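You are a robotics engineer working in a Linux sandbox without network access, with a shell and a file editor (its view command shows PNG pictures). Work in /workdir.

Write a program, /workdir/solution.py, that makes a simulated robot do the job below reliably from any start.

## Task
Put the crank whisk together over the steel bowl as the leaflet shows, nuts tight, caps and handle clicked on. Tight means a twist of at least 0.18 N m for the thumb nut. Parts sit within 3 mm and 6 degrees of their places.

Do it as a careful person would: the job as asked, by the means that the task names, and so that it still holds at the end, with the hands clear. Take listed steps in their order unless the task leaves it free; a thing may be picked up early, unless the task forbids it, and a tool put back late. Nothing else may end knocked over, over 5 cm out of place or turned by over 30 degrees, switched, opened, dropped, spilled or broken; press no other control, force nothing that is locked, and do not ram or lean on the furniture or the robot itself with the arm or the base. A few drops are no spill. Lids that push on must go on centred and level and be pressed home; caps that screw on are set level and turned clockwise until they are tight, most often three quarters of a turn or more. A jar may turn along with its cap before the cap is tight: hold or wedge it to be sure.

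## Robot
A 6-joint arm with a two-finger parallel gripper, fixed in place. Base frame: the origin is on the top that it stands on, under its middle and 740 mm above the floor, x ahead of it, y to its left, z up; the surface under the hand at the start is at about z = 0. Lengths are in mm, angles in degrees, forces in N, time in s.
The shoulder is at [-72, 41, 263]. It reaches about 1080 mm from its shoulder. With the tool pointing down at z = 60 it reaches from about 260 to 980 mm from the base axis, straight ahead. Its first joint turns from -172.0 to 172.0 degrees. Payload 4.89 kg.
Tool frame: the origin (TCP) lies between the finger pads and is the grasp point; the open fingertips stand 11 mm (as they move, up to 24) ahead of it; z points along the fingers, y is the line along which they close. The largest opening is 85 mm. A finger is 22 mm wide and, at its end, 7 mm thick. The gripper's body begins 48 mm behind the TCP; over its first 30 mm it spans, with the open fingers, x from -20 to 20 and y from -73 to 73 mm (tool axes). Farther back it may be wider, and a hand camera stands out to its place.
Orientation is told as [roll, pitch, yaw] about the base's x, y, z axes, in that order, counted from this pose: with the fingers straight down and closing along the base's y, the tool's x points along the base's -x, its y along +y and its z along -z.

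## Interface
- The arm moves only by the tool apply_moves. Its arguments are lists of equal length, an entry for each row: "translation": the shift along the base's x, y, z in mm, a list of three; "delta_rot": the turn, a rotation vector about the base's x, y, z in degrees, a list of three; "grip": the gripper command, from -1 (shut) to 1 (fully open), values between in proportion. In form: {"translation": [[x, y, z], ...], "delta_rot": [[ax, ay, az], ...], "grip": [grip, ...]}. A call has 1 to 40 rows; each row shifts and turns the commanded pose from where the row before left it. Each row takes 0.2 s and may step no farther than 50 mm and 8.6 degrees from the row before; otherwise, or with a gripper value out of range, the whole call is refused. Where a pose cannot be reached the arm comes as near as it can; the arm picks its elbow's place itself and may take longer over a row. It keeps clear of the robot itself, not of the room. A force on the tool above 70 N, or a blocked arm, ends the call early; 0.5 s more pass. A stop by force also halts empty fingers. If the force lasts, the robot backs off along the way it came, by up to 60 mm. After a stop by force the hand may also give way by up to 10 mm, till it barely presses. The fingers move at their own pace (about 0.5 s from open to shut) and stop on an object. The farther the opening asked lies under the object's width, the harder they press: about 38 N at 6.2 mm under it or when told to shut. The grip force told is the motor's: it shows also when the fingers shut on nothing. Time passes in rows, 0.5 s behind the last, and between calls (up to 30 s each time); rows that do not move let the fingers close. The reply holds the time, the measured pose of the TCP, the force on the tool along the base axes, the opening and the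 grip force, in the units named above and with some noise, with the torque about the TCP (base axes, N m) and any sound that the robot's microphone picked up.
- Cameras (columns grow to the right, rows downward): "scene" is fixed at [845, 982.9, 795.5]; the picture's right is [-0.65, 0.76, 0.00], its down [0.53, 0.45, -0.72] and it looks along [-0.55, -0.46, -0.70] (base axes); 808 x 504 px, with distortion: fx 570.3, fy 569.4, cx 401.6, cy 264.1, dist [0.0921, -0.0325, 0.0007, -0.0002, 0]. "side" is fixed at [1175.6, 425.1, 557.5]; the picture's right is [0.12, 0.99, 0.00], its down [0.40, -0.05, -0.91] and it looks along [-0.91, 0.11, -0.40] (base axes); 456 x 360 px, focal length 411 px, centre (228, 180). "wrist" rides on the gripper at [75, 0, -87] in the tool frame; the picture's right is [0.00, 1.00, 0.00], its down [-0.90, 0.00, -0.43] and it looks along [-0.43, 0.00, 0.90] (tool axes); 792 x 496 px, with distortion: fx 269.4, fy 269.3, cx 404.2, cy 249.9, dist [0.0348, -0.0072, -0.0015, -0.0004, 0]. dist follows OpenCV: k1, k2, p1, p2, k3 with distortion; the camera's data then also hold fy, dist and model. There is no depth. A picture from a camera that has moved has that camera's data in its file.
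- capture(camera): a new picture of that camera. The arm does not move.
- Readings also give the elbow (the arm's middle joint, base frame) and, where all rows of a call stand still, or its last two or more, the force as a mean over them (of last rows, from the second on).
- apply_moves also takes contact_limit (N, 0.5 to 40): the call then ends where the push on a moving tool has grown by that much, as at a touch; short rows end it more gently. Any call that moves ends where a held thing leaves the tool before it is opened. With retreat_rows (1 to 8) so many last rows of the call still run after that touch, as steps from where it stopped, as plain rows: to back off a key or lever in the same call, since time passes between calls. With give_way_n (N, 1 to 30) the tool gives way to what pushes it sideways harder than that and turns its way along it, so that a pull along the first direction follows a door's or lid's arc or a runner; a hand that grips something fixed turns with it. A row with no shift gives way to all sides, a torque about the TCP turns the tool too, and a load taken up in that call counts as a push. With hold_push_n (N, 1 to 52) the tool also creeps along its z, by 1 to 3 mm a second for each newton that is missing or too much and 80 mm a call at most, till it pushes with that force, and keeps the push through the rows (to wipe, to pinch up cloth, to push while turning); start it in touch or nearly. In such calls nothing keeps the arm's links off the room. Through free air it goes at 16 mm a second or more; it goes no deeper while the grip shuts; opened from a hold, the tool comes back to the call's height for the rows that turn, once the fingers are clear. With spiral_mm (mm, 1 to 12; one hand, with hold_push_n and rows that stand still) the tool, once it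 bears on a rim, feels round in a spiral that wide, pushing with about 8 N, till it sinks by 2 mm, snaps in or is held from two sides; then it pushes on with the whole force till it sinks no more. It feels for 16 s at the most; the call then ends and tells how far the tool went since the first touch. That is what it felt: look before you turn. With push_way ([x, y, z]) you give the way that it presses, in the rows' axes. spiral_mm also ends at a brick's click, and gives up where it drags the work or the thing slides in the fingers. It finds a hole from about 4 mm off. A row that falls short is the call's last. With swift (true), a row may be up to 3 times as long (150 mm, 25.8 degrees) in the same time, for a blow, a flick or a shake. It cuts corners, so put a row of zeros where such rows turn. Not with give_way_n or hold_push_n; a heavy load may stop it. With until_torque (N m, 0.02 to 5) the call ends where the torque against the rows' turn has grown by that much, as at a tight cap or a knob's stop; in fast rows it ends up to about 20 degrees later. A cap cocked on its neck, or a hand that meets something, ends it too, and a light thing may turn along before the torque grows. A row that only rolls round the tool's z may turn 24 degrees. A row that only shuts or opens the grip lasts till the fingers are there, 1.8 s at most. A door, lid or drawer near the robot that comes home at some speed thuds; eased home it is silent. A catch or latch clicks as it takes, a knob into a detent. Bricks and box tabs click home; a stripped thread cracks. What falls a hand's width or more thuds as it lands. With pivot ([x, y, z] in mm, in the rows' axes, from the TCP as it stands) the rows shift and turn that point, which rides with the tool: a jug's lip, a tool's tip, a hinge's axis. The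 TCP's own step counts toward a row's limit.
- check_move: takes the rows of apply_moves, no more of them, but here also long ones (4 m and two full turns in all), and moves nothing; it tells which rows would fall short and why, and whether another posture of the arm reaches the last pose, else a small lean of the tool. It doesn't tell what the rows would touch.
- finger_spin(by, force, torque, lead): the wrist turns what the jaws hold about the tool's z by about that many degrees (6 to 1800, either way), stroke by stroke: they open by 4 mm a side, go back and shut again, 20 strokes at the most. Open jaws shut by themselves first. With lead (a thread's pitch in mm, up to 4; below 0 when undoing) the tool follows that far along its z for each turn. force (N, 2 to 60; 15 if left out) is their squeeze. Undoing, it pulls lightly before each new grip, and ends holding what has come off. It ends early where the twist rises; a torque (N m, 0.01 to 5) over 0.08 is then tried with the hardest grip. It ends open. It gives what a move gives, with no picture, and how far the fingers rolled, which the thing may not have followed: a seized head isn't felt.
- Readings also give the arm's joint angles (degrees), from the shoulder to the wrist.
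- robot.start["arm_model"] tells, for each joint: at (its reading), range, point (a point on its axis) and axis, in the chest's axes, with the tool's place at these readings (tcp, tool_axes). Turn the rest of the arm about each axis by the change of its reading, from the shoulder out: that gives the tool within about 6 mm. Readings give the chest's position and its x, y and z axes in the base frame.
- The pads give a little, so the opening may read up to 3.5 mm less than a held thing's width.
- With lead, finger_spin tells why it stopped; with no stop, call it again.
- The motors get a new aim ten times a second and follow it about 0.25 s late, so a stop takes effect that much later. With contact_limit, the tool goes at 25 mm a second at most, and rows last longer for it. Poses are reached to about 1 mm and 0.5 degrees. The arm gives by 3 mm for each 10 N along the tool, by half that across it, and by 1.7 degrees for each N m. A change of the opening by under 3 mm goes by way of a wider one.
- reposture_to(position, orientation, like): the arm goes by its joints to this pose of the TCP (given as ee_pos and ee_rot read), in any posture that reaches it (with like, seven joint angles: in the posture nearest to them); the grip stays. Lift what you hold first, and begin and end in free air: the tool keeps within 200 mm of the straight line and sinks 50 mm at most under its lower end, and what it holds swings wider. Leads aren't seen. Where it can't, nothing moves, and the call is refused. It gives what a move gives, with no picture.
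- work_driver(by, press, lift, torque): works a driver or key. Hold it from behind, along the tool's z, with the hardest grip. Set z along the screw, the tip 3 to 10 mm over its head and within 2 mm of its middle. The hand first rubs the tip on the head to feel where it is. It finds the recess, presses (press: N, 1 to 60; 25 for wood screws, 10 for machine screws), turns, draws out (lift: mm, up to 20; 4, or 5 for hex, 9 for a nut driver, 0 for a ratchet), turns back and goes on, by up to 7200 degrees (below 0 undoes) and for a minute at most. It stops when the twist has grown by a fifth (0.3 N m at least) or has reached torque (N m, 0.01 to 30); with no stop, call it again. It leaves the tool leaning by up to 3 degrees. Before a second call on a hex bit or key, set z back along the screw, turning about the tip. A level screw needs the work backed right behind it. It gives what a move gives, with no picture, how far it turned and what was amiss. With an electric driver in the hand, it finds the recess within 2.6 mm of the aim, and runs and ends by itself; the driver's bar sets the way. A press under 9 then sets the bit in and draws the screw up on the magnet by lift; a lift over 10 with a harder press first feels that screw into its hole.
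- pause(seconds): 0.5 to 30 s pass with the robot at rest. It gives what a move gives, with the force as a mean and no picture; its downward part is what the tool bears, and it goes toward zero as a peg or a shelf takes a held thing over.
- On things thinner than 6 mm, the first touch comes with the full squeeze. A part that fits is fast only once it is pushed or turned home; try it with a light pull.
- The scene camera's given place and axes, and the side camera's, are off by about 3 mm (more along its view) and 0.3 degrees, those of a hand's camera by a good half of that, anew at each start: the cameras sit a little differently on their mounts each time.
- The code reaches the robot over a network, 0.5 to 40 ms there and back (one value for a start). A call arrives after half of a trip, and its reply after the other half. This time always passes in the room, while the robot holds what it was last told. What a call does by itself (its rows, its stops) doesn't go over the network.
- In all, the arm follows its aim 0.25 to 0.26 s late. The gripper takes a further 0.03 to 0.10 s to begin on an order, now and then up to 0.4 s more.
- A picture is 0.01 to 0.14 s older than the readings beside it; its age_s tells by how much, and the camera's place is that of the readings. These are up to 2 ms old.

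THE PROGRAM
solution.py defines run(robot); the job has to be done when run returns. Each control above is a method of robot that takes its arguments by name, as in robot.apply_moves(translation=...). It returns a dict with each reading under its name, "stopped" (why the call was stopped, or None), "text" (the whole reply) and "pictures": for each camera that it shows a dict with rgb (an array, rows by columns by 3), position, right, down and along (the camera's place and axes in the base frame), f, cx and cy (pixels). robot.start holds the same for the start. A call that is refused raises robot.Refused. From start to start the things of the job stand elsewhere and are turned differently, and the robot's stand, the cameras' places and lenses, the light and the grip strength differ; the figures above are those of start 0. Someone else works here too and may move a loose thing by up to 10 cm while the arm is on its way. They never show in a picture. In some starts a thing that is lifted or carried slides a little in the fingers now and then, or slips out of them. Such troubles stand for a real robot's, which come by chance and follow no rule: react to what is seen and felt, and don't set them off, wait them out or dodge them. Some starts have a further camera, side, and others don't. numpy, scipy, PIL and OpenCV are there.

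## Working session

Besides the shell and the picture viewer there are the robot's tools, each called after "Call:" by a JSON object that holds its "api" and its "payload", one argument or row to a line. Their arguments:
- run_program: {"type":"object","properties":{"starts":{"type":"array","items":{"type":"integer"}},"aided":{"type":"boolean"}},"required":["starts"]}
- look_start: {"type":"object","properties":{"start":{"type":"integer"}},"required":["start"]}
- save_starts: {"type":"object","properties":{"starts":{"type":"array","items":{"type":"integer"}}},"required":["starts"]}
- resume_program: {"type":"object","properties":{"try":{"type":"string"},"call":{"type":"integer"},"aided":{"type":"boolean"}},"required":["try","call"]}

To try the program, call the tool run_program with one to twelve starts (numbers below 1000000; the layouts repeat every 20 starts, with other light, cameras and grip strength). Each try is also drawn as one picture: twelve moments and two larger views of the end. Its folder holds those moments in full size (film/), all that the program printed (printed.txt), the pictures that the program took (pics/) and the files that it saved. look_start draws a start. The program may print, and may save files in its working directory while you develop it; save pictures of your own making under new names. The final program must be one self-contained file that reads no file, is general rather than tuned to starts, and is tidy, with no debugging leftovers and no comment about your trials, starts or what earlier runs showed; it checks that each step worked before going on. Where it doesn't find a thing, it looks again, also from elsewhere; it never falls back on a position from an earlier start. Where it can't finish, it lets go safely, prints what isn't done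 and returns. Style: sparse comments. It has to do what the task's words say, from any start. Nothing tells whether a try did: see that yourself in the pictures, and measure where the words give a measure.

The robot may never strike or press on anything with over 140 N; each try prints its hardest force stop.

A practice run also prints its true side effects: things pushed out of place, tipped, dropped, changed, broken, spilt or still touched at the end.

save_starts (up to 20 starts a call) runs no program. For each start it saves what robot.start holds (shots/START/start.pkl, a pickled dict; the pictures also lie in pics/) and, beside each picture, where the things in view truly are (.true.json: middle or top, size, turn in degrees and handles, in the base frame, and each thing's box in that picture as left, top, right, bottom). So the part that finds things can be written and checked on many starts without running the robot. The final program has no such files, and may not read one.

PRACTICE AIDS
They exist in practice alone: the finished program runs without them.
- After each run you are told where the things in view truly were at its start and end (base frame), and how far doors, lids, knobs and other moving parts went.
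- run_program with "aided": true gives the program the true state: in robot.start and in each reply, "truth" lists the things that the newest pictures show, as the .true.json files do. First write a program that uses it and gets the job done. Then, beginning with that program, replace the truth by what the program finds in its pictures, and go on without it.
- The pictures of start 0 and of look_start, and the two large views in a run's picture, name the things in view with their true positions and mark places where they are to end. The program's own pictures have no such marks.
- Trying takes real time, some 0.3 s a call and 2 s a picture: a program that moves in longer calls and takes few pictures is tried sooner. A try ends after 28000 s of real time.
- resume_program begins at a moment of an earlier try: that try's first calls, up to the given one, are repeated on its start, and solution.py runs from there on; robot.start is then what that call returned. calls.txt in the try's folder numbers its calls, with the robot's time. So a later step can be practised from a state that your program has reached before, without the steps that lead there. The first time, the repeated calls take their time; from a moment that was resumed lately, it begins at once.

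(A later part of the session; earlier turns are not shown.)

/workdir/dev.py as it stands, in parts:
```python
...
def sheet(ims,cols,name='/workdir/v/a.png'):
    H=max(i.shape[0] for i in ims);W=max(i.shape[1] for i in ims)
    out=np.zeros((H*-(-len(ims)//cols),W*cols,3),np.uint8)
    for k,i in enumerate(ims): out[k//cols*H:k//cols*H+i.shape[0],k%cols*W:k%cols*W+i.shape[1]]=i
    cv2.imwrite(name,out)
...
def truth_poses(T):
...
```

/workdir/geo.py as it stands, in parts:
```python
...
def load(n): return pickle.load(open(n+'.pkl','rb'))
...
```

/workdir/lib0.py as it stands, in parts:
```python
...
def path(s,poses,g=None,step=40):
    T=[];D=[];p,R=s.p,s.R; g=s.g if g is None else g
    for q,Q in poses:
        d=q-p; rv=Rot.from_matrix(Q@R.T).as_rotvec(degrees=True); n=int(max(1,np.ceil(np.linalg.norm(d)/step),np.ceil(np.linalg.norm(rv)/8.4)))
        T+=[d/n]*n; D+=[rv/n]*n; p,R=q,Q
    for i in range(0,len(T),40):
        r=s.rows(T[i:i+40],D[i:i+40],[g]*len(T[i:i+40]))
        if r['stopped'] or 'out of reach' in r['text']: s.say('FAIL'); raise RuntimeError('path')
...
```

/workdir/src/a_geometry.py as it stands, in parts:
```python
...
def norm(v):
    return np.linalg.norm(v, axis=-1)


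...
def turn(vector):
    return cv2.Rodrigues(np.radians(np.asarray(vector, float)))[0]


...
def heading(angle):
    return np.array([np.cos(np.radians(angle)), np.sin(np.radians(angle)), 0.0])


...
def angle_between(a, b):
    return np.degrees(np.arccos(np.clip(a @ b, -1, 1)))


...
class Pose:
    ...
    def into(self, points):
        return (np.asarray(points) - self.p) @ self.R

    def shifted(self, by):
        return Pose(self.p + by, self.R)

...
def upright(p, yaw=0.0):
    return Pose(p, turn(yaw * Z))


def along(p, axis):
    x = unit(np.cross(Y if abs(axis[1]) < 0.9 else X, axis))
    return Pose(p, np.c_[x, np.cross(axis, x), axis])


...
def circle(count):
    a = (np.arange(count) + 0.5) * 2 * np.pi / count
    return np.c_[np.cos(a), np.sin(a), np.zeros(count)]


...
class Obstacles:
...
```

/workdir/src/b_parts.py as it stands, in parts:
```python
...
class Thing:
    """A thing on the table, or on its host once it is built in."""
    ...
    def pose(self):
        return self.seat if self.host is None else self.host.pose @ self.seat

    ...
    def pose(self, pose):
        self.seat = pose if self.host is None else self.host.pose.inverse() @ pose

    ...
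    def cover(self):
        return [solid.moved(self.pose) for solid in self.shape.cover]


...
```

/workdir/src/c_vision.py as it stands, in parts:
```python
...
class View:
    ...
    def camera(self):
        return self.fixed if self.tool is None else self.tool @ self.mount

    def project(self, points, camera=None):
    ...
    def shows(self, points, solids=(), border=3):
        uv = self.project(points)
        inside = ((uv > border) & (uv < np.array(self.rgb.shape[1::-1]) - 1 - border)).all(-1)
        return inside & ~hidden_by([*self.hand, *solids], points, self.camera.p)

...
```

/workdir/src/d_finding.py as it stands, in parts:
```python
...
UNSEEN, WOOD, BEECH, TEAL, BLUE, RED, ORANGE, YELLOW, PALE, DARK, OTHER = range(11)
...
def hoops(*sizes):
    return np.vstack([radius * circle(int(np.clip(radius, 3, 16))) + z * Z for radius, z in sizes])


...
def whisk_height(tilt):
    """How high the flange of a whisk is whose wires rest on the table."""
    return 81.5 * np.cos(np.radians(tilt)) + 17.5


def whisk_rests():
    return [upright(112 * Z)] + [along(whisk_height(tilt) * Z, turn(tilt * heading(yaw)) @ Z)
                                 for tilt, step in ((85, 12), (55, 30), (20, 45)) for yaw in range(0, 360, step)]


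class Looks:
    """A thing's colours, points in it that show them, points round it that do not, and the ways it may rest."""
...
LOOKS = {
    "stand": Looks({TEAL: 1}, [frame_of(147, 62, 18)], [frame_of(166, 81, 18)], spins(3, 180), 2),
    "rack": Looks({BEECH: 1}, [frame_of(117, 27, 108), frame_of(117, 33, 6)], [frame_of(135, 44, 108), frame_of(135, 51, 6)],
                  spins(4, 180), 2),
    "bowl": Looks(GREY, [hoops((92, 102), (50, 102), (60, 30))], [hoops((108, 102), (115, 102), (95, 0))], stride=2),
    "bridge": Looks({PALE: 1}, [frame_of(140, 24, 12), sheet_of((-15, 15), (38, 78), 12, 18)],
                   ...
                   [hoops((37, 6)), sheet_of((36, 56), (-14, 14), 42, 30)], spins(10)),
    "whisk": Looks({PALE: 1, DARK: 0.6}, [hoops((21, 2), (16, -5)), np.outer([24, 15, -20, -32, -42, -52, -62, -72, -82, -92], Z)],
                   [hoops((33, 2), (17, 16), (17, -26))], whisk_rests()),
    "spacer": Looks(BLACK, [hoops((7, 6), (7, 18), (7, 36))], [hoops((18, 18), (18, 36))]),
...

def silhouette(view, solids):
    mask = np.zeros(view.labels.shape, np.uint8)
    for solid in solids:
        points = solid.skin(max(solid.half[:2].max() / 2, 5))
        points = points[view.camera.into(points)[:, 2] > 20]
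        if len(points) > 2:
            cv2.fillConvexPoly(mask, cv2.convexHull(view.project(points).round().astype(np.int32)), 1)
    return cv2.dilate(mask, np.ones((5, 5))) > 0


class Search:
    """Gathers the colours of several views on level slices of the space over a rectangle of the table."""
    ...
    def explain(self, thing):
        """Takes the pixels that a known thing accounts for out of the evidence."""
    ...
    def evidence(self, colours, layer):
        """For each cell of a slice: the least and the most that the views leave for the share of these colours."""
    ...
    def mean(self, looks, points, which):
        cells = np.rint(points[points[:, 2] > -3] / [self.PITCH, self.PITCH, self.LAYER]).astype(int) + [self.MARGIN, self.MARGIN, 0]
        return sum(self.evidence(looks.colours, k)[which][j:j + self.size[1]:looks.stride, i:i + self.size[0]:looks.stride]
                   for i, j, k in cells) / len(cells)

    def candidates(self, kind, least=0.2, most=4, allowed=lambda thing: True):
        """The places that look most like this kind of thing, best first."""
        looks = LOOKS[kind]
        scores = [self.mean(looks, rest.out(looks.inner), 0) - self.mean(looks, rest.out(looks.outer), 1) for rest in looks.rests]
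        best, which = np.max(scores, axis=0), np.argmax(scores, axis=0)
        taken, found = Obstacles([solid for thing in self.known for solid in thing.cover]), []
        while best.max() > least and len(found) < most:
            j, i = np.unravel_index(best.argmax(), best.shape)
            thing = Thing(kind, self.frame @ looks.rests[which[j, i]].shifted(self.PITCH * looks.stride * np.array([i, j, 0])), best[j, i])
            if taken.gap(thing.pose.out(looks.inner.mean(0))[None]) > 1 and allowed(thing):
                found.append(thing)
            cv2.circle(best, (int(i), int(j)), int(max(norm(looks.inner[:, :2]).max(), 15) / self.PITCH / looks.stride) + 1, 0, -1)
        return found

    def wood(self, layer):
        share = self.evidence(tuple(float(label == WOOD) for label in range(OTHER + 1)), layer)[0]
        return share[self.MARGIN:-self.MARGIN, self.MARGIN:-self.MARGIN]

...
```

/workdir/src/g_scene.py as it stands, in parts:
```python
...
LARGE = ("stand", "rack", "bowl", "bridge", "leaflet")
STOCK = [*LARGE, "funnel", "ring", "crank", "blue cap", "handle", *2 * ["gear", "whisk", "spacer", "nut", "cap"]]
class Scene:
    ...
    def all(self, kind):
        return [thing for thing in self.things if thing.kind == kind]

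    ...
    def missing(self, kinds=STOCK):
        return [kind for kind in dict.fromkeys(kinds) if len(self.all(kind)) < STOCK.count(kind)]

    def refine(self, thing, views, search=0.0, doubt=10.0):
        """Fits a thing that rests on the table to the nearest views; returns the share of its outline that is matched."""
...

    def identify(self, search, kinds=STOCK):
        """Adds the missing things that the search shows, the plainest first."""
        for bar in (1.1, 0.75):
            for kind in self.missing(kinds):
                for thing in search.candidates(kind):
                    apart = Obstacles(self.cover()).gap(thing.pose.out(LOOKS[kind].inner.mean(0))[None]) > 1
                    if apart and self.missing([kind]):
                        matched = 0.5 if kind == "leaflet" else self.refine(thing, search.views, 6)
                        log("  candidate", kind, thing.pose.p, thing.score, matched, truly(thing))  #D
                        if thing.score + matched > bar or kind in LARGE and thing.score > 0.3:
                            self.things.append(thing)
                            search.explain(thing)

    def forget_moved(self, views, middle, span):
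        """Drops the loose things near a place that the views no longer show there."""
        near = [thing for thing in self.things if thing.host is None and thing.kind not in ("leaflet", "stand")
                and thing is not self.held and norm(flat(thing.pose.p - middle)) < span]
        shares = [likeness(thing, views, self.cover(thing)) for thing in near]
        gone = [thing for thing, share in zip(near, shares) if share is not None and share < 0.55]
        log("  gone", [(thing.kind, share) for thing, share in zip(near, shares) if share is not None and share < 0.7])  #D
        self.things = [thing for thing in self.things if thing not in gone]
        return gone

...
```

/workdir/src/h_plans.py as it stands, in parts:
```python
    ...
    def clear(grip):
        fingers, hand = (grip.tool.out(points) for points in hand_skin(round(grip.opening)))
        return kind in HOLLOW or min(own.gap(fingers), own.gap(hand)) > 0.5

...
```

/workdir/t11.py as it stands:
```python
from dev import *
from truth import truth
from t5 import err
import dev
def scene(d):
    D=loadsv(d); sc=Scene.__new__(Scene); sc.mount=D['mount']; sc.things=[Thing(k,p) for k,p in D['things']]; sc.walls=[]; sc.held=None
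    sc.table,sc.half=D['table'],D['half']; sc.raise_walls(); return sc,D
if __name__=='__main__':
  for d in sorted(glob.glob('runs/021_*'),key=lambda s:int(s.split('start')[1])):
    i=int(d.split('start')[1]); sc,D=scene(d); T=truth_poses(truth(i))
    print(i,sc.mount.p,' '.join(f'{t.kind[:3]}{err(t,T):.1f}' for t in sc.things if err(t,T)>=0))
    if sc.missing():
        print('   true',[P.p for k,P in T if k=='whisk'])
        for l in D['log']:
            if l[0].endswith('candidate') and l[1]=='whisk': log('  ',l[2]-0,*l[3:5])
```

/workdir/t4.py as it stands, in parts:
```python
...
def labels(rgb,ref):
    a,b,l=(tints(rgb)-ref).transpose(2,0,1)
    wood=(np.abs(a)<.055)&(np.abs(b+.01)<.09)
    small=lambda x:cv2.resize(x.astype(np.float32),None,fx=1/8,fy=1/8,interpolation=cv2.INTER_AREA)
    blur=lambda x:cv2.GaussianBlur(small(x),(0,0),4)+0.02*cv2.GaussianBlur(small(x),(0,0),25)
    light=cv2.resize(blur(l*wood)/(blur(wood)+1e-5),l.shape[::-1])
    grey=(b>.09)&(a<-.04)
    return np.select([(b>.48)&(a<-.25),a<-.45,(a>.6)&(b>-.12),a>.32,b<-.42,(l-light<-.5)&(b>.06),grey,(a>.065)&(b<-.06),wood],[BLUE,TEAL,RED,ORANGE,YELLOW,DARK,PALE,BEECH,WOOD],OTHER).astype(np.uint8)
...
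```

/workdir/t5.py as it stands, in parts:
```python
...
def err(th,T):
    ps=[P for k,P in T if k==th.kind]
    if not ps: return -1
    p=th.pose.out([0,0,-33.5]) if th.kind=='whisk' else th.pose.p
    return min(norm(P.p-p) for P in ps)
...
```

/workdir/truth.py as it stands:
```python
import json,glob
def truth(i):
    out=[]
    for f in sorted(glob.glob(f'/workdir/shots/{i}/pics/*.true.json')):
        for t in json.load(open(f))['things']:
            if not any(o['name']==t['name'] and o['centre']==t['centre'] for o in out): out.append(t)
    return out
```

```bash
cd /workdir && cat > t13.py <<'EOF'
from t11 import *
dev.log=lambda *a:None
W=pickle.load(open('whisks.pkl','rb'))
ims=[]
PAL=np.array([[0,0,0],[150,190,220],[60,130,200],[150,150,0],[255,60,0],[0,0,220],[0,140,255],[0,255,255],[255,255,255],[90,90,90],[255,0,255]],np.uint8)
for i in (2,6,7,12,13,4):
    sc,D=scene(f'runs/021_start{i}'); sc.things=[t for t in sc.things if t.kind!='whisk']; cov=sc.cover()
    for P in W[i]:
        c=P.out([0,0,-33.5])
        vs=sorted([v for v in D['V'] if v.tool and v.shows((c+20*circle(6)),cov).mean()>.4],key=lambda v:norm(v.camera.p-c))
        log(i,P.p,P.tilt,[int(norm(v.camera.p-c)) for v in vs]) if 0 else print(i,P.p,round(P.tilt),[int(norm(v.camera.p-c)) for v in vs])
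        v=vs[0]; u=v.project(c).astype(int); H,Wd=v.rgb.shape[:2]; x0=np.clip(u[0]-65,0,Wd-130); y0=np.clip(u[1]-65,0,H-130)
        a=v.rgb[y0:y0+130,x0:x0+130,::-1]; b=PAL[v.labels[y0:y0+130,x0:x0+130]]
        ims.append(np.vstack([cv2.resize(a,None,fx=2,fy=2,interpolation=cv2.INTER_CUBIC),cv2.resize(b,None,fx=2,fy=2,interpolation=cv2.INTER_NEAREST)]))
sheet(ims,6)
EOF
python3 t13.py
```

```text
2 [ 616.06 -141.73   25.53] 86 [290, 315, 324, 370, 374, 478, 481, 491, 494, 748, 752]
2 [ 857.47 -252.71   32.11] 81 [347, 459, 614, 616, 994, 995]
6 [ 598.33 -501.69   24.79] 85 [298, 424, 435, 457, 507, 515, 556, 564]
6 [ 774.47 -180.19   95.79] 17 [278, 330, 343, 420, 524, 773]
7 [1004.28 -338.58   24.23] 85 [371, 630, 667, 766]
7 [ 896.28 -274.59   32.64] 80 [328, 354, 511, 529, 567, 569, 723, 741]
12 [643.11 475.94  25.23] 84 [324, 332, 403, 455, 481, 599, 643, 654, 877]
12 [652.41  45.53  25.21] 85 [303, 336, 337, 456, 504, 534, 537, 542, 577, 588]
13 [600.71 270.7   25.34] 86 [379, 431, 545, 651, 667, 724]
13 [331.21  24.07  24.99] 85 [369, 370, 370, 384, 396, 540, 643, 678, 696, 740]
4 [929.37 -46.29  25.14] 84 [328, 379, 435, 465, 606, 635, 666, 682, 807, 865]
4 [ 422.2  -319.74   24.86] 85 [325, 383, 441, 507, 510, 521, 548, 556, 558, 576, 594, 768]
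```

View /workdir/v/a.png

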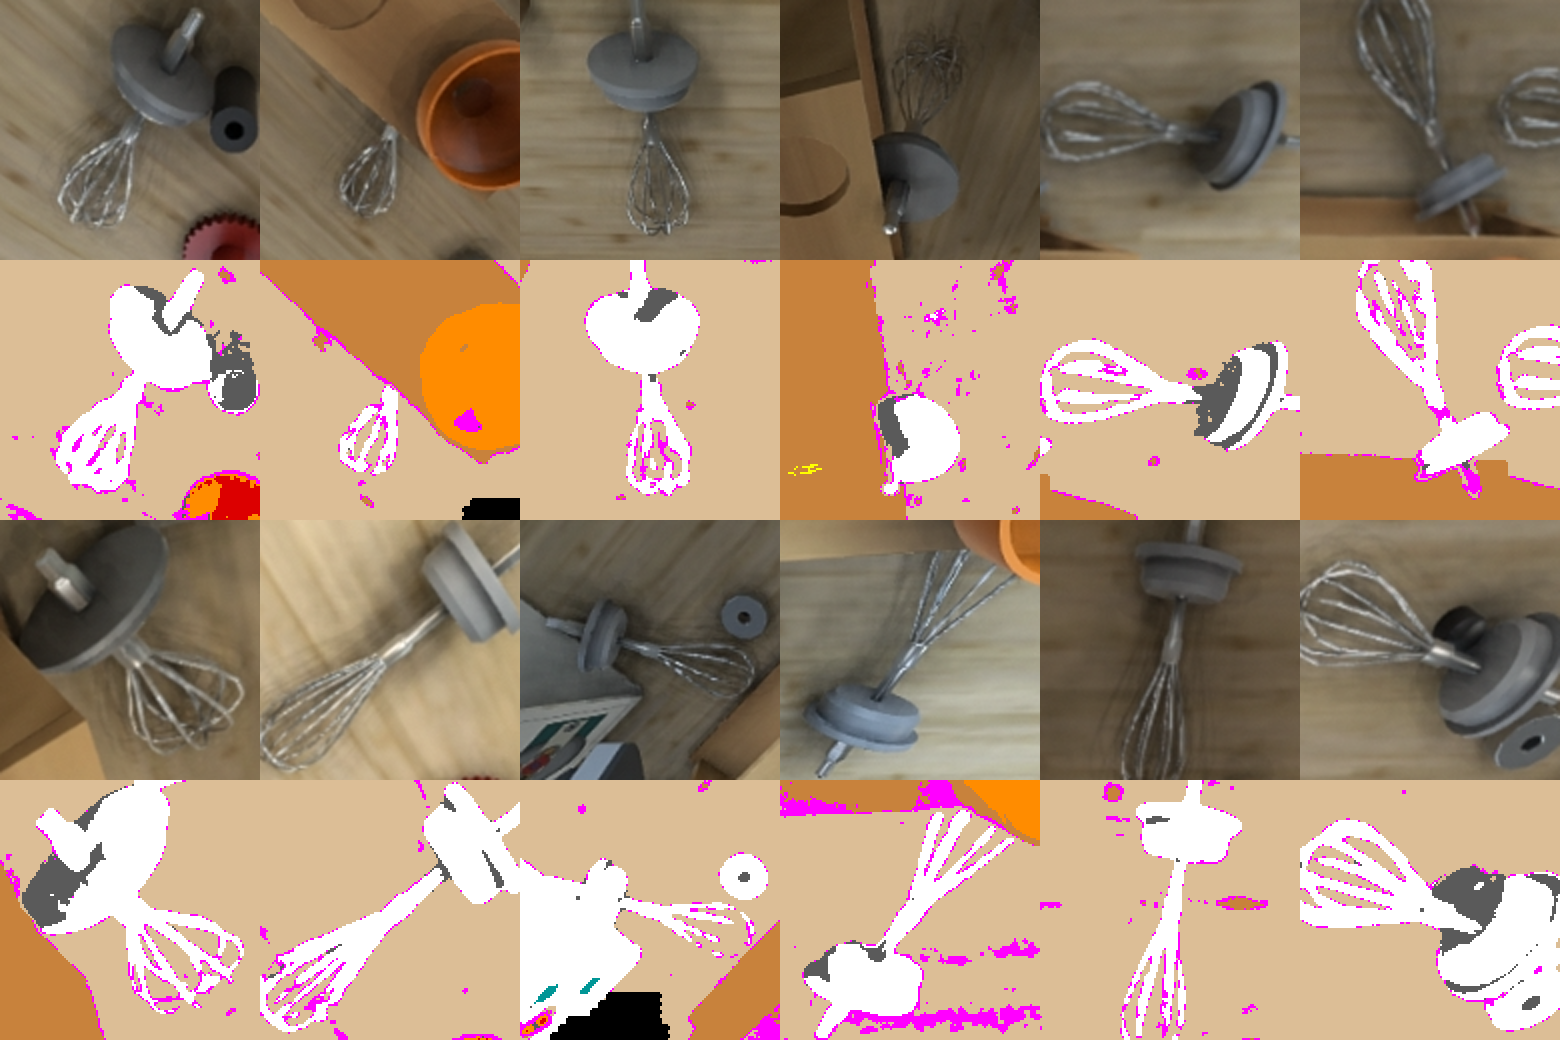

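```bash
cd /workdir && cat > t14.py <<'EOF'
from t11 import *
import time
dev.log=lambda *a:None
W=pickle.load(open('whisks.pkl','rb'))
def whisk_rests2():
    return [upright(112 * Z)] + [along(whisk_height(tilt) * Z, turn(tilt * heading(yaw)) @ Z)
                                 for tilt, step in ((85, 9), (80,12), (55, 24), (18, 45)) for yaw in range(0, 360, step)]
C={PALE: 1, DARK: 0.7}
L={'old':LOOKS['whisk'],
 'a':Looks(C,[hoops((20,2),(14,-6)),np.outer([22,-25,-35,-45],Z),hoops((4,-55),(7,-66),(9,-77),(9,-88))],[hoops((42,0),(30,30)),30*circle(8)-38*Z,36*circle(8)-80*Z,18*circle(4)-118*Z],whisk_rests2()),
 'b':Looks(C,[hoops((21,2),(12,2),(15,-7)),np.outer([24,15,-20,-28,-36,-44],Z),hoops((4,-55),(7,-66),(9,-77),(9,-88))],[hoops((40,0)),24*circle(8)+34*Z,26*circle(8)-42*Z,32*circle(8)-80*Z,12*circle(4)-116*Z],whisk_rests2()),
}
for i in W:
    sc,D=scene(f'runs/021_start{i}'); known=[t for t in sc.things if t.kind in STOCK[:10]+['gear']]; sc.things=known
    S=Search(D['V'],sc.table,sc.half,known)
    for n,l in L.items():
        LOOKS['whisk']=l; t0=time.process_time(); out=[]
        for c in S.candidates('whisk',0.12,6):
            e=[(norm(c.pose.p-P.p),angle_between(c.pose.axis,P.axis)) for P in W[i]]; k=np.argmin([a+b for a,b in e])
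            out.append(f'{c.score:.2f}'+(f'*{k}({e[k][0]:.0f},{e[k][1]:.0f})' if e[k][0]<25 else ''))
        print(i,n,f'{time.process_time()-t0:.1f}s',' '.join(out))
EOF
python3 t14.py
```

```text
1 old 2.2s 0.53*0(2,6) 0.44*1(1,2) 0.36 0.33 0.30 0.29
1 a 2.1s 0.63*1(9,11) 0.62*0(7,7) 0.55 0.51 0.50 0.47
1 b 1.3s 0.65*0(3,1) 0.60*1(3,4) 0.50 0.43 0.41 0.40
10 old 1.8s 0.51*1(3,2) 0.50*0(4,3) 0.34 0.31 0.31 0.30
10 a 2.3s 0.55*1(0,5) 0.54*0(9,3) 0.51 0.49 0.49 0.49
10 b 1.3s 0.59*1(0,5) 0.58*0(1,3) 0.45 0.44 0.44 0.43
11 old 1.9s 0.52*0(4,10) 0.50*1(3,4) 0.42 0.35 0.32 0.30
11 a 2.9s 0.67*0(6,10) 0.57 0.52*1(7,6) 0.50 0.49 0.49
11 b 1.7s 0.64*0(4,10) 0.53*1(6,9) 0.52 0.44 0.43 0.42
12 old 2.0s 0.43*1(3,6) 0.34*0(5,80) 0.31 0.31 0.31 0.30
12 a 3.0s 0.61*1(3,6) 0.56 0.54 0.52 0.48 0.47
12 b 1.6s 0.60*1(3,6) 0.49 0.47 0.46 0.42 0.42
13 old 1.7s 0.49*1(2,1) 0.31 0.30*0(2,29) 0.28 0.26 0.25
13 a 2.1s 0.57*1(2,5) 0.54 0.48 0.48 0.46 0.44
13 b 1.6s 0.60*1(2,5) 0.48 0.42 0.40*0(8,20) 0.40 0.35
2 old 2.0s 0.50*0(2,5) 0.32 0.30 0.29 0.28 0.27
2 a 2.6s 0.61*0(5,10) 0.52 0.51 0.48*0(24,19) 0.48 0.47
2 b 1.2s 0.61*0(5,10) 0.47 0.44*1(5,139) 0.44 0.42 0.41
3 old 1.6s 0.48*1(4,7) 0.47*0(1,4) 0.30 0.29 0.28 0.27
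3 a 2.1s 0.57*0(3,4) 0.55*1(8,8) 0.49 0.48 0.45 0.45*0(19,77)
3 b 1.4s 0.60*0(3,4) 0.57*1(4,2) 0.45 0.42 0.37 0.36
4 old 1.7s 0.51*0(3,2) 0.40*1(3,4) 0.36 0.35 0.33 0.32
4 a 2.2s 0.59*1(8,9) 0.55 0.52 0.51 0.50 0.50*0(5,10)
4 b 1.3s 0.56*0(3,2) 0.55*1(7,6) 0.47 0.45 0.45 0.42
6 old 1.6s 0.52*0(2,8) 0.34 0.30 0.29 0.28 0.28
6 a 1.8s 0.60*0(3,2) 0.56 0.52 0.48 0.48 0.46
6 b 1.1s 0.60*0(3,2) 0.51 0.42 0.42 0.41 0.41
7 old 2.0s 0.38*0(1,5) 0.35 0.29 0.29 0.28 0.28
7 a 2.6s 0.54 0.52*0(1,5) 0.51 0.49 0.46 0.45
7 b 1.4s 0.53*0(1,5) 0.49 0.46 0.42 0.42 0.39
```

```bash
cd /workdir && sed -i "s/known=\[t for t in sc.things if t.kind in STOCK\[:10\]+\['gear'\]\]/known=[t for t in sc.things if t.kind!='whisk']/; s/if e\[k\]\[0\]<25 else ''/if e[k][0]<25 else f'@{sc.table.into(c.pose.p)[0]:.0f},{sc.table.into(c.pose.p)[1]:.0f},t{c.pose.tilt:.0f},d{e[k][0]:.0f}'/; s/for n,l in L.items():/for n,l in list(L.items())[2:]:/" t14.py && python3 t14.py; python3 - <<'EOF'
import sys; sys.path.insert(0,'/workdir')
from t11 import *
for i in (2,6,7,12):
    sc,D=scene(f'runs/021_start{i}')
    print(i,sc.half,[(l[1],round(l[3],2),round(l[4],2)) for l in D['log'] if l[0].endswith('candidate') and l[1] in('spacer','nut','cap')])
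EOF
```

```text
1 b 3.4s 0.66*0(3,1) 0.60*1(3,4) 0.50@-110,-449,t85,d88 0.43@31,-389,t80,d124 0.41@-40,-92,t80,d293 0.40@26,-50,t85,d351
10 b 2.8s 0.59*1(0,5) 0.58*0(1,3) 0.45@-92,-104,t85,d241 0.45@37,-380,t85,d72 0.44@-8,86,t85,d445 0.43@-11,128,t85,d485
11 b 2.7s 0.64*0(4,10) 0.53*1(6,9) 0.52@-112,-206,t85,d75 0.44@-68,136,t85,d286 0.43@28,-50,t80,d195 0.43@38,-94,t85,d188
12 b 2.5s 0.60*1(3,6) 0.50@-32,-4,t85,d346 0.47@-25,-79,t85,d312 0.46@242,-152,t85,d73 0.42@-65,-83,t80,d345 0.42@-98,-35,t85,d417
13 b 2.3s 0.60*1(2,5) 0.48@-34,28,t85,d405 0.42@74,-500,t85,d79 0.40@-106,38,t80,d539 0.35@-134,44,t80,d492 0.35@-88,92,t85,d488
2 b 2.5s 0.65*0(2,2) 0.49@-79,-164,t85,d87 0.44*1(5,139) 0.42@-37,88,t85,d242 0.41@-40,46,t85,d202 0.39@-73,58,t80,d223
3 b 2.9s 0.60*0(3,4) 0.57*1(4,2) 0.45@116,-448,t80,d74 0.42@-26,-445,t85,d72 0.39@2,-22,t80,d407 0.37@-2,59,t55,d490
4 b 3.3s 0.59*1(7,6) 0.56*0(3,2) 0.47@-262,-208,t85,d76 0.45@20,-47,t80,d278 0.42@13,-122,t85,d258 0.42@-32,92,t80,d310
6 b 2.9s 0.60*0(3,2) 0.51@1,-26,t85,d260 0.42@-26,-107,t18,d209 0.42@-34,122,t85,d401 0.41@-19,-13,t85,d281 0.41@-49,62,t80,d356
7 b 3.6s 0.53*0(1,5) 0.46@-83,-130,t85,d361 0.42@-61,125,t85,d564 0.42@10,-128,t85,d307 0.39@-83,137,t85,d583 0.39@-14,71,t85,d495
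2 [433.81 677.76] [('spacer', np.float32(0.64), np.float64(0.91)), ('spacer', np.float32(0.59), np.float64(0.66)), ('nut', np.float32(0.71), np.float64(0.73)), ('nut', np.float32(0.65), np.float64(0.58)), ('cap', np.float32(0.86), np.float64(0.97)), ('cap', np.float32(0.79), np.float64(0.96))]
6 [431.69 669.28] [('spacer', np.float32(0.77), np.float64(0.95)), ('spacer', np.float32(0.61), np.float64(0.9)), ('nut', np.float32(0.84), np.float64(0.75)), ('nut', np.float32(0.75), np.float64(0.69)), ('cap', np.float32(0.87), np.float64(0.98)), ('cap', np.float32(0.87), np.float64(0.98))]
7 [434.09 676.25] [('spacer', np.float32(0.65), np.float64(0.88)), ('spacer', np.float32(0.46), np.float64(0.76)), ('nut', np.float32(0.71), np.float64(0.64)), ('nut', np.float32(0.68), np.float64(0.57)), ('cap', np.float32(0.84), np.float64(0.95)), ('cap', np.float32(0.8), np.float64(0.95))]
12 [678.89 425.1 ] [('spacer', np.float32(0.72), np.float64(0.92)), ('spacer', np.float32(0.69), np.float64(0.96)), ('nut', np.float32(0.79), np.float64(0.71)), ('nut', np.float32(0.73), np.float64(0.7)), ('cap', np.float32(0.78), np.float64(0.99)), ('cap', np.float32(0.74), np.float64(0.98))]
```

```bash
cd /workdir && cat > t15.py <<'EOF'
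from t11 import *
import time
dev.log=lambda *a:None
W=pickle.load(open('whisks.pkl','rb'))
C={PALE: 1, DARK: 0.7}
parts={'fl':np.vstack([hoops((21,2),(12,2),(15,-7))]),'sh':np.outer([24,15,-20,-28,-36,-44],Z),'bal':hoops((4,-55),(7,-66),(9,-77),(9,-88)),'o1':hoops((40,0)),'o2':24*circle(8)+34*Z,'o3':26*circle(8)-42*Z,'o4':32*circle(8)-80*Z,'o5':12*circle(4)-116*Z}
l=Looks(C,[ZERO],[ZERO])
for i in W:
    sc,D=scene(f'runs/021_start{i}'); known=[t for t in sc.things if t.kind!='whisk']; sc.things=known
    S=Search(D['V'],sc.table,sc.half,known)
    for P in W[i]:
        out=[]
        for n,pts in parts.items():
            q=S.frame.into(P.out(pts)); q=q[q[:,2]>-3]; c=np.rint(q/[3,3,6]).astype(int)+[96,96,0]
            out.append(f"{n}={np.mean([S.evidence(l.colours,k)[int(n[0]=='o')][j,a] for a,j,k in c]):.2f}")
        print(i,round(P.tilt),' '.join(out))
EOF
python3 t15.py
```

```text
1 84 fl=0.96 sh=0.97 bal=0.38 o1=0.14 o2=0.13 o3=0.19 o4=0.11 o5=0.03
1 85 fl=0.89 sh=0.87 bal=0.73 o1=0.28 o2=0.21 o3=0.33 o4=0.14 o5=0.17
10 84 fl=0.87 sh=0.87 bal=0.41 o1=0.11 o2=0.16 o3=0.12 o4=0.14 o5=0.02
10 85 fl=0.88 sh=0.95 bal=0.37 o1=0.21 o2=0.13 o3=0.28 o4=0.11 o5=0.03
11 85 fl=0.88 sh=0.96 bal=0.63 o1=0.19 o2=0.12 o3=0.21 o4=0.25 o5=0.07
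11 84 fl=0.84 sh=0.91 bal=0.50 o1=0.28 o2=0.20 o3=0.30 o4=0.27 o5=0.03
12 84 fl=0.61 sh=0.77 bal=0.33 o1=0.12 o2=0.12 o3=0.26 o4=0.05 o5=0.01
12 85 fl=0.86 sh=0.85 bal=0.53 o1=0.16 o2=0.21 o3=0.22 o4=0.16 o5=0.05
13 86 fl=0.58 sh=0.56 bal=0.25 o1=0.18 o2=0.22 o3=0.16 o4=0.16 o5=0.28
13 85 fl=0.89 sh=0.94 bal=0.46 o1=0.13 o2=0.05 o3=0.17 o4=0.19 o5=0.04
2 86 fl=0.94 sh=0.94 bal=0.56 o1=0.19 o2=0.06 o3=0.22 o4=0.15 o5=0.01
2 81 fl=0.83 sh=0.88 bal=0.31 o1=0.49 o2=0.16 o3=0.09 o4=0.16 o5=0.01
3 84 fl=0.90 sh=0.95 bal=0.55 o1=0.19 o2=0.19 o3=0.35 o4=0.17 o5=0.18
3 85 fl=0.95 sh=0.97 bal=0.46 o1=0.28 o2=0.21 o3=0.25 o4=0.22 o5=0.16
4 84 fl=0.91 sh=0.94 bal=0.31 o1=0.13 o2=0.24 o3=0.16 o4=0.13 o5=0.07
4 85 fl=0.89 sh=0.95 bal=0.68 o1=0.21 o2=0.14 o3=0.28 o4=0.25 o5=0.15
6 85 fl=0.90 sh=0.95 bal=0.37 o1=0.18 o2=0.07 o3=0.11 o4=0.14 o5=0.01
6 17 fl=0.60 sh=0.53 bal=0.01 o1=0.25 o2=0.34 o3=0.16 o4=0.07 o5=nan
7 85 fl=0.77 sh=0.78 bal=0.50 o1=0.15 o2=0.14 o3=0.27 o4=0.22 o5=0.16
7 80 fl=0.72 sh=0.73 bal=0.46 o1=0.37 o2=0.30 o3=0.28 o4=0.11 o5=0.11
numpy/_core/fromnumeric.py:3860: RuntimeWarning: Mean of empty slice.
  return _methods._mean(a, axis=axis, dtype=dtype,
numpy/_core/_methods.py:144: RuntimeWarning: invalid value encountered in scalar divide
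  ret = ret.dtype.type(ret / rcount)
```

```bash
cd /workdir && python3 - <<'EOF'
import re
p='src/d_finding.py'; s=open(p).read()
s=s.replace('''for tilt, step in ((85, 12), (55, 30), (20, 45)) for yaw in range(0, 360, step)]''','''for tilt, step in ((85, 9), (80, 12), (55, 24), (18, 45)) for yaw in range(0, 360, step)]''')
s=s.replace('''    "whisk": Looks({PALE: 1, DARK: 0.6}, [hoops((21, 2), (16, -5)), np.outer([24, 15, -20, -32, -42, -52, -62, -72, -82, -92], Z)],
                   [hoops((33, 2), (17, 16), (17, -26))], whisk_rests()),''','''    "whisk": Looks({PALE: 1, DARK: 0.8}, [hoops((21, 2), (10, -8), (3, -60), (6, -78)), np.outer([*range(8, 30, 5), *range(-50, -15, 3)], Z)],
                   [radius * circle(8) + z * Z for radius, z in ((26, 32), (38, 0), (26, -36), (30, -76))], whisk_rests()),''')
s=s.replace('''    def candidates(self, kind, least=0.2, most=4, allowed=lambda thing: True):''','''    def candidates(self, kind, least=0.2, most=5):''')
s=s.replace('''            if taken.gap(thing.pose.out(looks.inner.mean(0))[None]) > 1 and allowed(thing):
''','''            if apart(thing, taken):
''')
s=s.replace('''def silhouette(view, solids):''','''def apart(thing, obstacles):
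    """Whether a thing can be where it seems to be, with these obstacles round it."""
    points = thing.pose.out(LOOKS[thing.kind].inner)
    return obstacles.gap(points.mean(0)[None]) > 1 and (thing.kind != "whisk" or thing.pose.tilt < 8 or obstacles.gap(points) > -4)


def silhouette(view, solids):''')
open(p,'w').write(s)
EOF
cat > t14.py <<'EOF'
from t11 import *
import time
dev.log=lambda *a:None
W=pickle.load(open('whisks.pkl','rb'))
for i in W:
    sc,D=scene(f'runs/021_start{i}'); known=[t for t in sc.things if t.kind!='whisk']; sc.things=known
    S=Search(D['V'],sc.table,sc.half,known); t0=time.process_time(); out=[]
    for c in S.candidates('whisk',0.2,6):
        e=[(norm(c.pose.p-P.p),angle_between(c.pose.axis,P.axis)) for P in W[i]]; k=np.argmin([a+b for a,b in e])
        m=sc.refine(c,S.views,6)
        out.append(f'{c.score:.2f}/{m:.2f}'+(f'*{k}({e[k][0]:.0f},{e[k][1]:.0f}>{norm(c.pose.p-W[i][k].p):.1f},{angle_between(c.pose.axis,W[i][k].axis):.1f})' if e[k][0]<25 else f'@d{e[k][0]:.0f}'))
    print(i,f'{time.process_time()-t0:.1f}s',' '.join(out))
EOF
python3 t14.py
```

```text
1 6.5s 0.71/0.65*0(2,1>0.1,0.0) 0.61/0.43*1(6,5>5.5,4.0) 0.47/0.32@d87 0.46/0.32@d121 0.38/0.33@d103 0.38/0.23@d451
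10 5.8s 0.65/0.70*1(0,4>0.9,4.4) 0.61/0.59*0(3,3>0.3,0.2) 0.43/0.30@d69 0.43/0.31@d66 0.38/0.22*0(21,3>21.4,3.2) 0.37/0.16@d880
11 5.3s 0.66/0.58*0(1,1>0.2,0.4) 0.53/0.54*1(1,4>0.1,0.4) 0.52/0.23@d68 0.43/0.27@d69 0.40/0.24@d89 0.36/0.19@d58
12 5.4s 0.61/0.60*1(3,6>0.2,0.3) 0.46/0.33@d70 0.45/0.59*0(2,5>0.7,1.5) 0.43/0.16*1(22,18>22.3,18.0) 0.35/0.15@d361 0.34/0.23@d69
13 5.0s 0.67/0.65*1(2,5>0.1,0.2) 0.41/0.50*0(2,7>1.1,3.0) 0.40/0.32@d67 0.36/0.22@d25 0.35/0.35@d57 0.33/0.25*1(24,35>23.7,35.0)
2 5.5s 0.65/0.58*0(2,2>0.2,0.5) 0.49/0.30@d68 0.44/0.31*1(19,117>17.1,115.8) 0.38/0.27@d93 0.36/0.31*1(19,139>12.4,138.2) 0.36/0.31@d36
3 5.6s 0.64/0.70*1(2,2>0.3,0.4) 0.61/0.64*0(4,4>0.5,0.6) 0.45/0.29@d63 0.41/0.32@d77 0.35/0.34*1(24,163>24.3,161.9) 0.35/0.33@d87
4 5.5s 0.63/0.55*0(3,2>0.0,0.1) 0.62/0.65*1(1,2>0.1,0.2) 0.46/0.30@d68 0.42/0.24@d73 0.37/0.19*0(22,132>22.2,132.3) 0.34/0.22@d51
6 5.3s 0.68/0.64*0(2,2>0.0,0.1) 0.44/0.31@d70 0.38/0.63*1(6,4>0.1,0.3) 0.36/0.25*0(22,124>22.1,123.6) 0.34/0.05@d299 0.34/0.09@d310
7 4.2s 0.53/0.62*0(4,4>2.3,5.8) 0.43/0.08@d690 0.41/0.50*1(2,2>0.0,0.1) 0.38/0.27@d75 0.38/0.05@d709 0.38/0.29@d58
```

```bash
cd /workdir && python3 - <<'EOF'
p='src/d_finding.py'; s=open(p).read()
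a=s.index("    def candidates(self"); b=s.index("    def wood(self")
s=s[:a]+'''    def candidates(self, kind, least=0.2, most=5):
        """The places that look most like this kind of thing, best first."""
        looks = LOOKS[kind]
        scores = np.array([self.mean(looks, rest.out(looks.inner), 0) - self.mean(looks, rest.out(looks.outer), 1) for rest in looks.rests])
        taken, found = Obstacles([solid for thing in self.known for solid in thing.cover]), []
        reach = int(max(norm(looks.inner[:, :2]).max(), 15) / self.PITCH / looks.stride) + 1
        for _ in range(8 * most):
            k, j, i = np.unravel_index(scores.argmax(), scores.shape)
            if scores[k, j, i] < least or len(found) == most:
                break
            thing = Thing(kind, self.frame @ looks.rests[k].shifted(self.PITCH * looks.stride * np.array([i, j, 0])), scores[k, j, i])
            if apart(thing, taken):
                found.append(thing)
            similar = [rest.axis @ looks.rests[k].axis > 0.85 for rest in looks.rests]
            scores[similar, max(j - reach, 0):j + reach + 1, max(i - reach, 0):i + reach + 1] = 0
        return found

'''+s[b:]
open(p,'w').write(s)
p='src/g_scene.py'; s=open(p).read()
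a=s.index("    def identify(self"); b=s.index("    def forget_moved(self")
s=s[:a]+'''    def best_match(self, search, kind):
        """The likeliest thing of a kind, fitted to the pictures, and how sure it is."""
        best, surest = None, 0.0
        for thing in search.candidates(kind, most=10 if kind == "whisk" else 4):
            matched = 0.6 if kind == "leaflet" else self.refine(thing, search.views, 12 if kind in LARGE else 6)
            sure = thing.score + (2 * matched - 0.5 if kind == "whisk" else max(matched, 0.5 * (kind in LARGE)))
            log("  candidate", kind, thing.pose.p, thing.score, matched)  #D
            if sure > surest:
                best, surest = thing, sure
            if sure > 1.1:
                break
        return best, surest

    def identify(self, search, kinds=STOCK):
        """Adds the missing things that the search shows, the plainest first."""
        for bar in (1.1, 0.75):
            for kind in self.missing(kinds):
                while self.missing([kind]):
                    thing, sure = self.best_match(search, kind)
                    if sure < bar:
                        break
                    self.things.append(thing)
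                    search.explain(thing)

'''+s[b:]
open(p,'w').write(s)
EOF
cat > t14.py <<'EOF'
from t11 import *
import time
L=[]; dev.log=lambda *a:L.append(a)
W=pickle.load(open('whisks.pkl','rb'))
for i in (map(int,sys.argv[1:]) if sys.argv[1:] else W):
    sc,D=scene(f'runs/021_start{i}'); known=[t for t in sc.things if t.kind in LARGE]; sc.things=known; T=truth_poses(truth(i))
    t0=time.process_time(); L.clear()
    for t in known: sc.refine(t,D['V'],12)
    S=Search(D['V'],sc.table,sc.half,known); sc.identify(S)
    print(i,f'{time.process_time()-t0:.1f}s',len(L),sc.missing(),' '.join(f'{t.kind[:3]}{err(t,T):.1f}' for t in sc.things if err(t,T)>=1.5),[round(min(angle_between(t.pose.axis,P.axis) for P in W[i])) for t in sc.all('whisk')])
    if sc.missing(): 
        for l in L[-10:]: print('   ',l[1],l[2],round(l[3],2),round(l[4],2))
    pickle.dump([(t.kind,t.pose) for t in sc.things],open(f'/tmp/th{i}.pkl','wb'))
EOF
python3 t14.py 1 2 3 4 6 > /tmp/o1 & python3 t14.py 7 10 11 12 13 > /tmp/o2; wait; cat /tmp/o1 /tmp/o2
```

```text
1 23.6s 34 [] fun1.7 gea3.4 whi3.6 [0, 4]
2 12.0s 16 [] bow1.8 fun1.8 [1, 0]
3 10.8s 15 []  [0, 1]
4 10.6s 15 []  [0, 0]
6 10.4s 15 [] bow1.9 [0, 0]
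7 21.5s 34 [] bow2.4 whi3.1 whi3.8 [6, 6]
10 12.6s 15 [] bow2.5 bri93.1 whi2.8 [4, 0]
11 20.8s 34 [] gea1.6 [0, 0]
12 10.6s 15 [] whi3.1 [0, 6]
13 21.0s 34 [] bow3.0 whi1.7 [0, 3]
```

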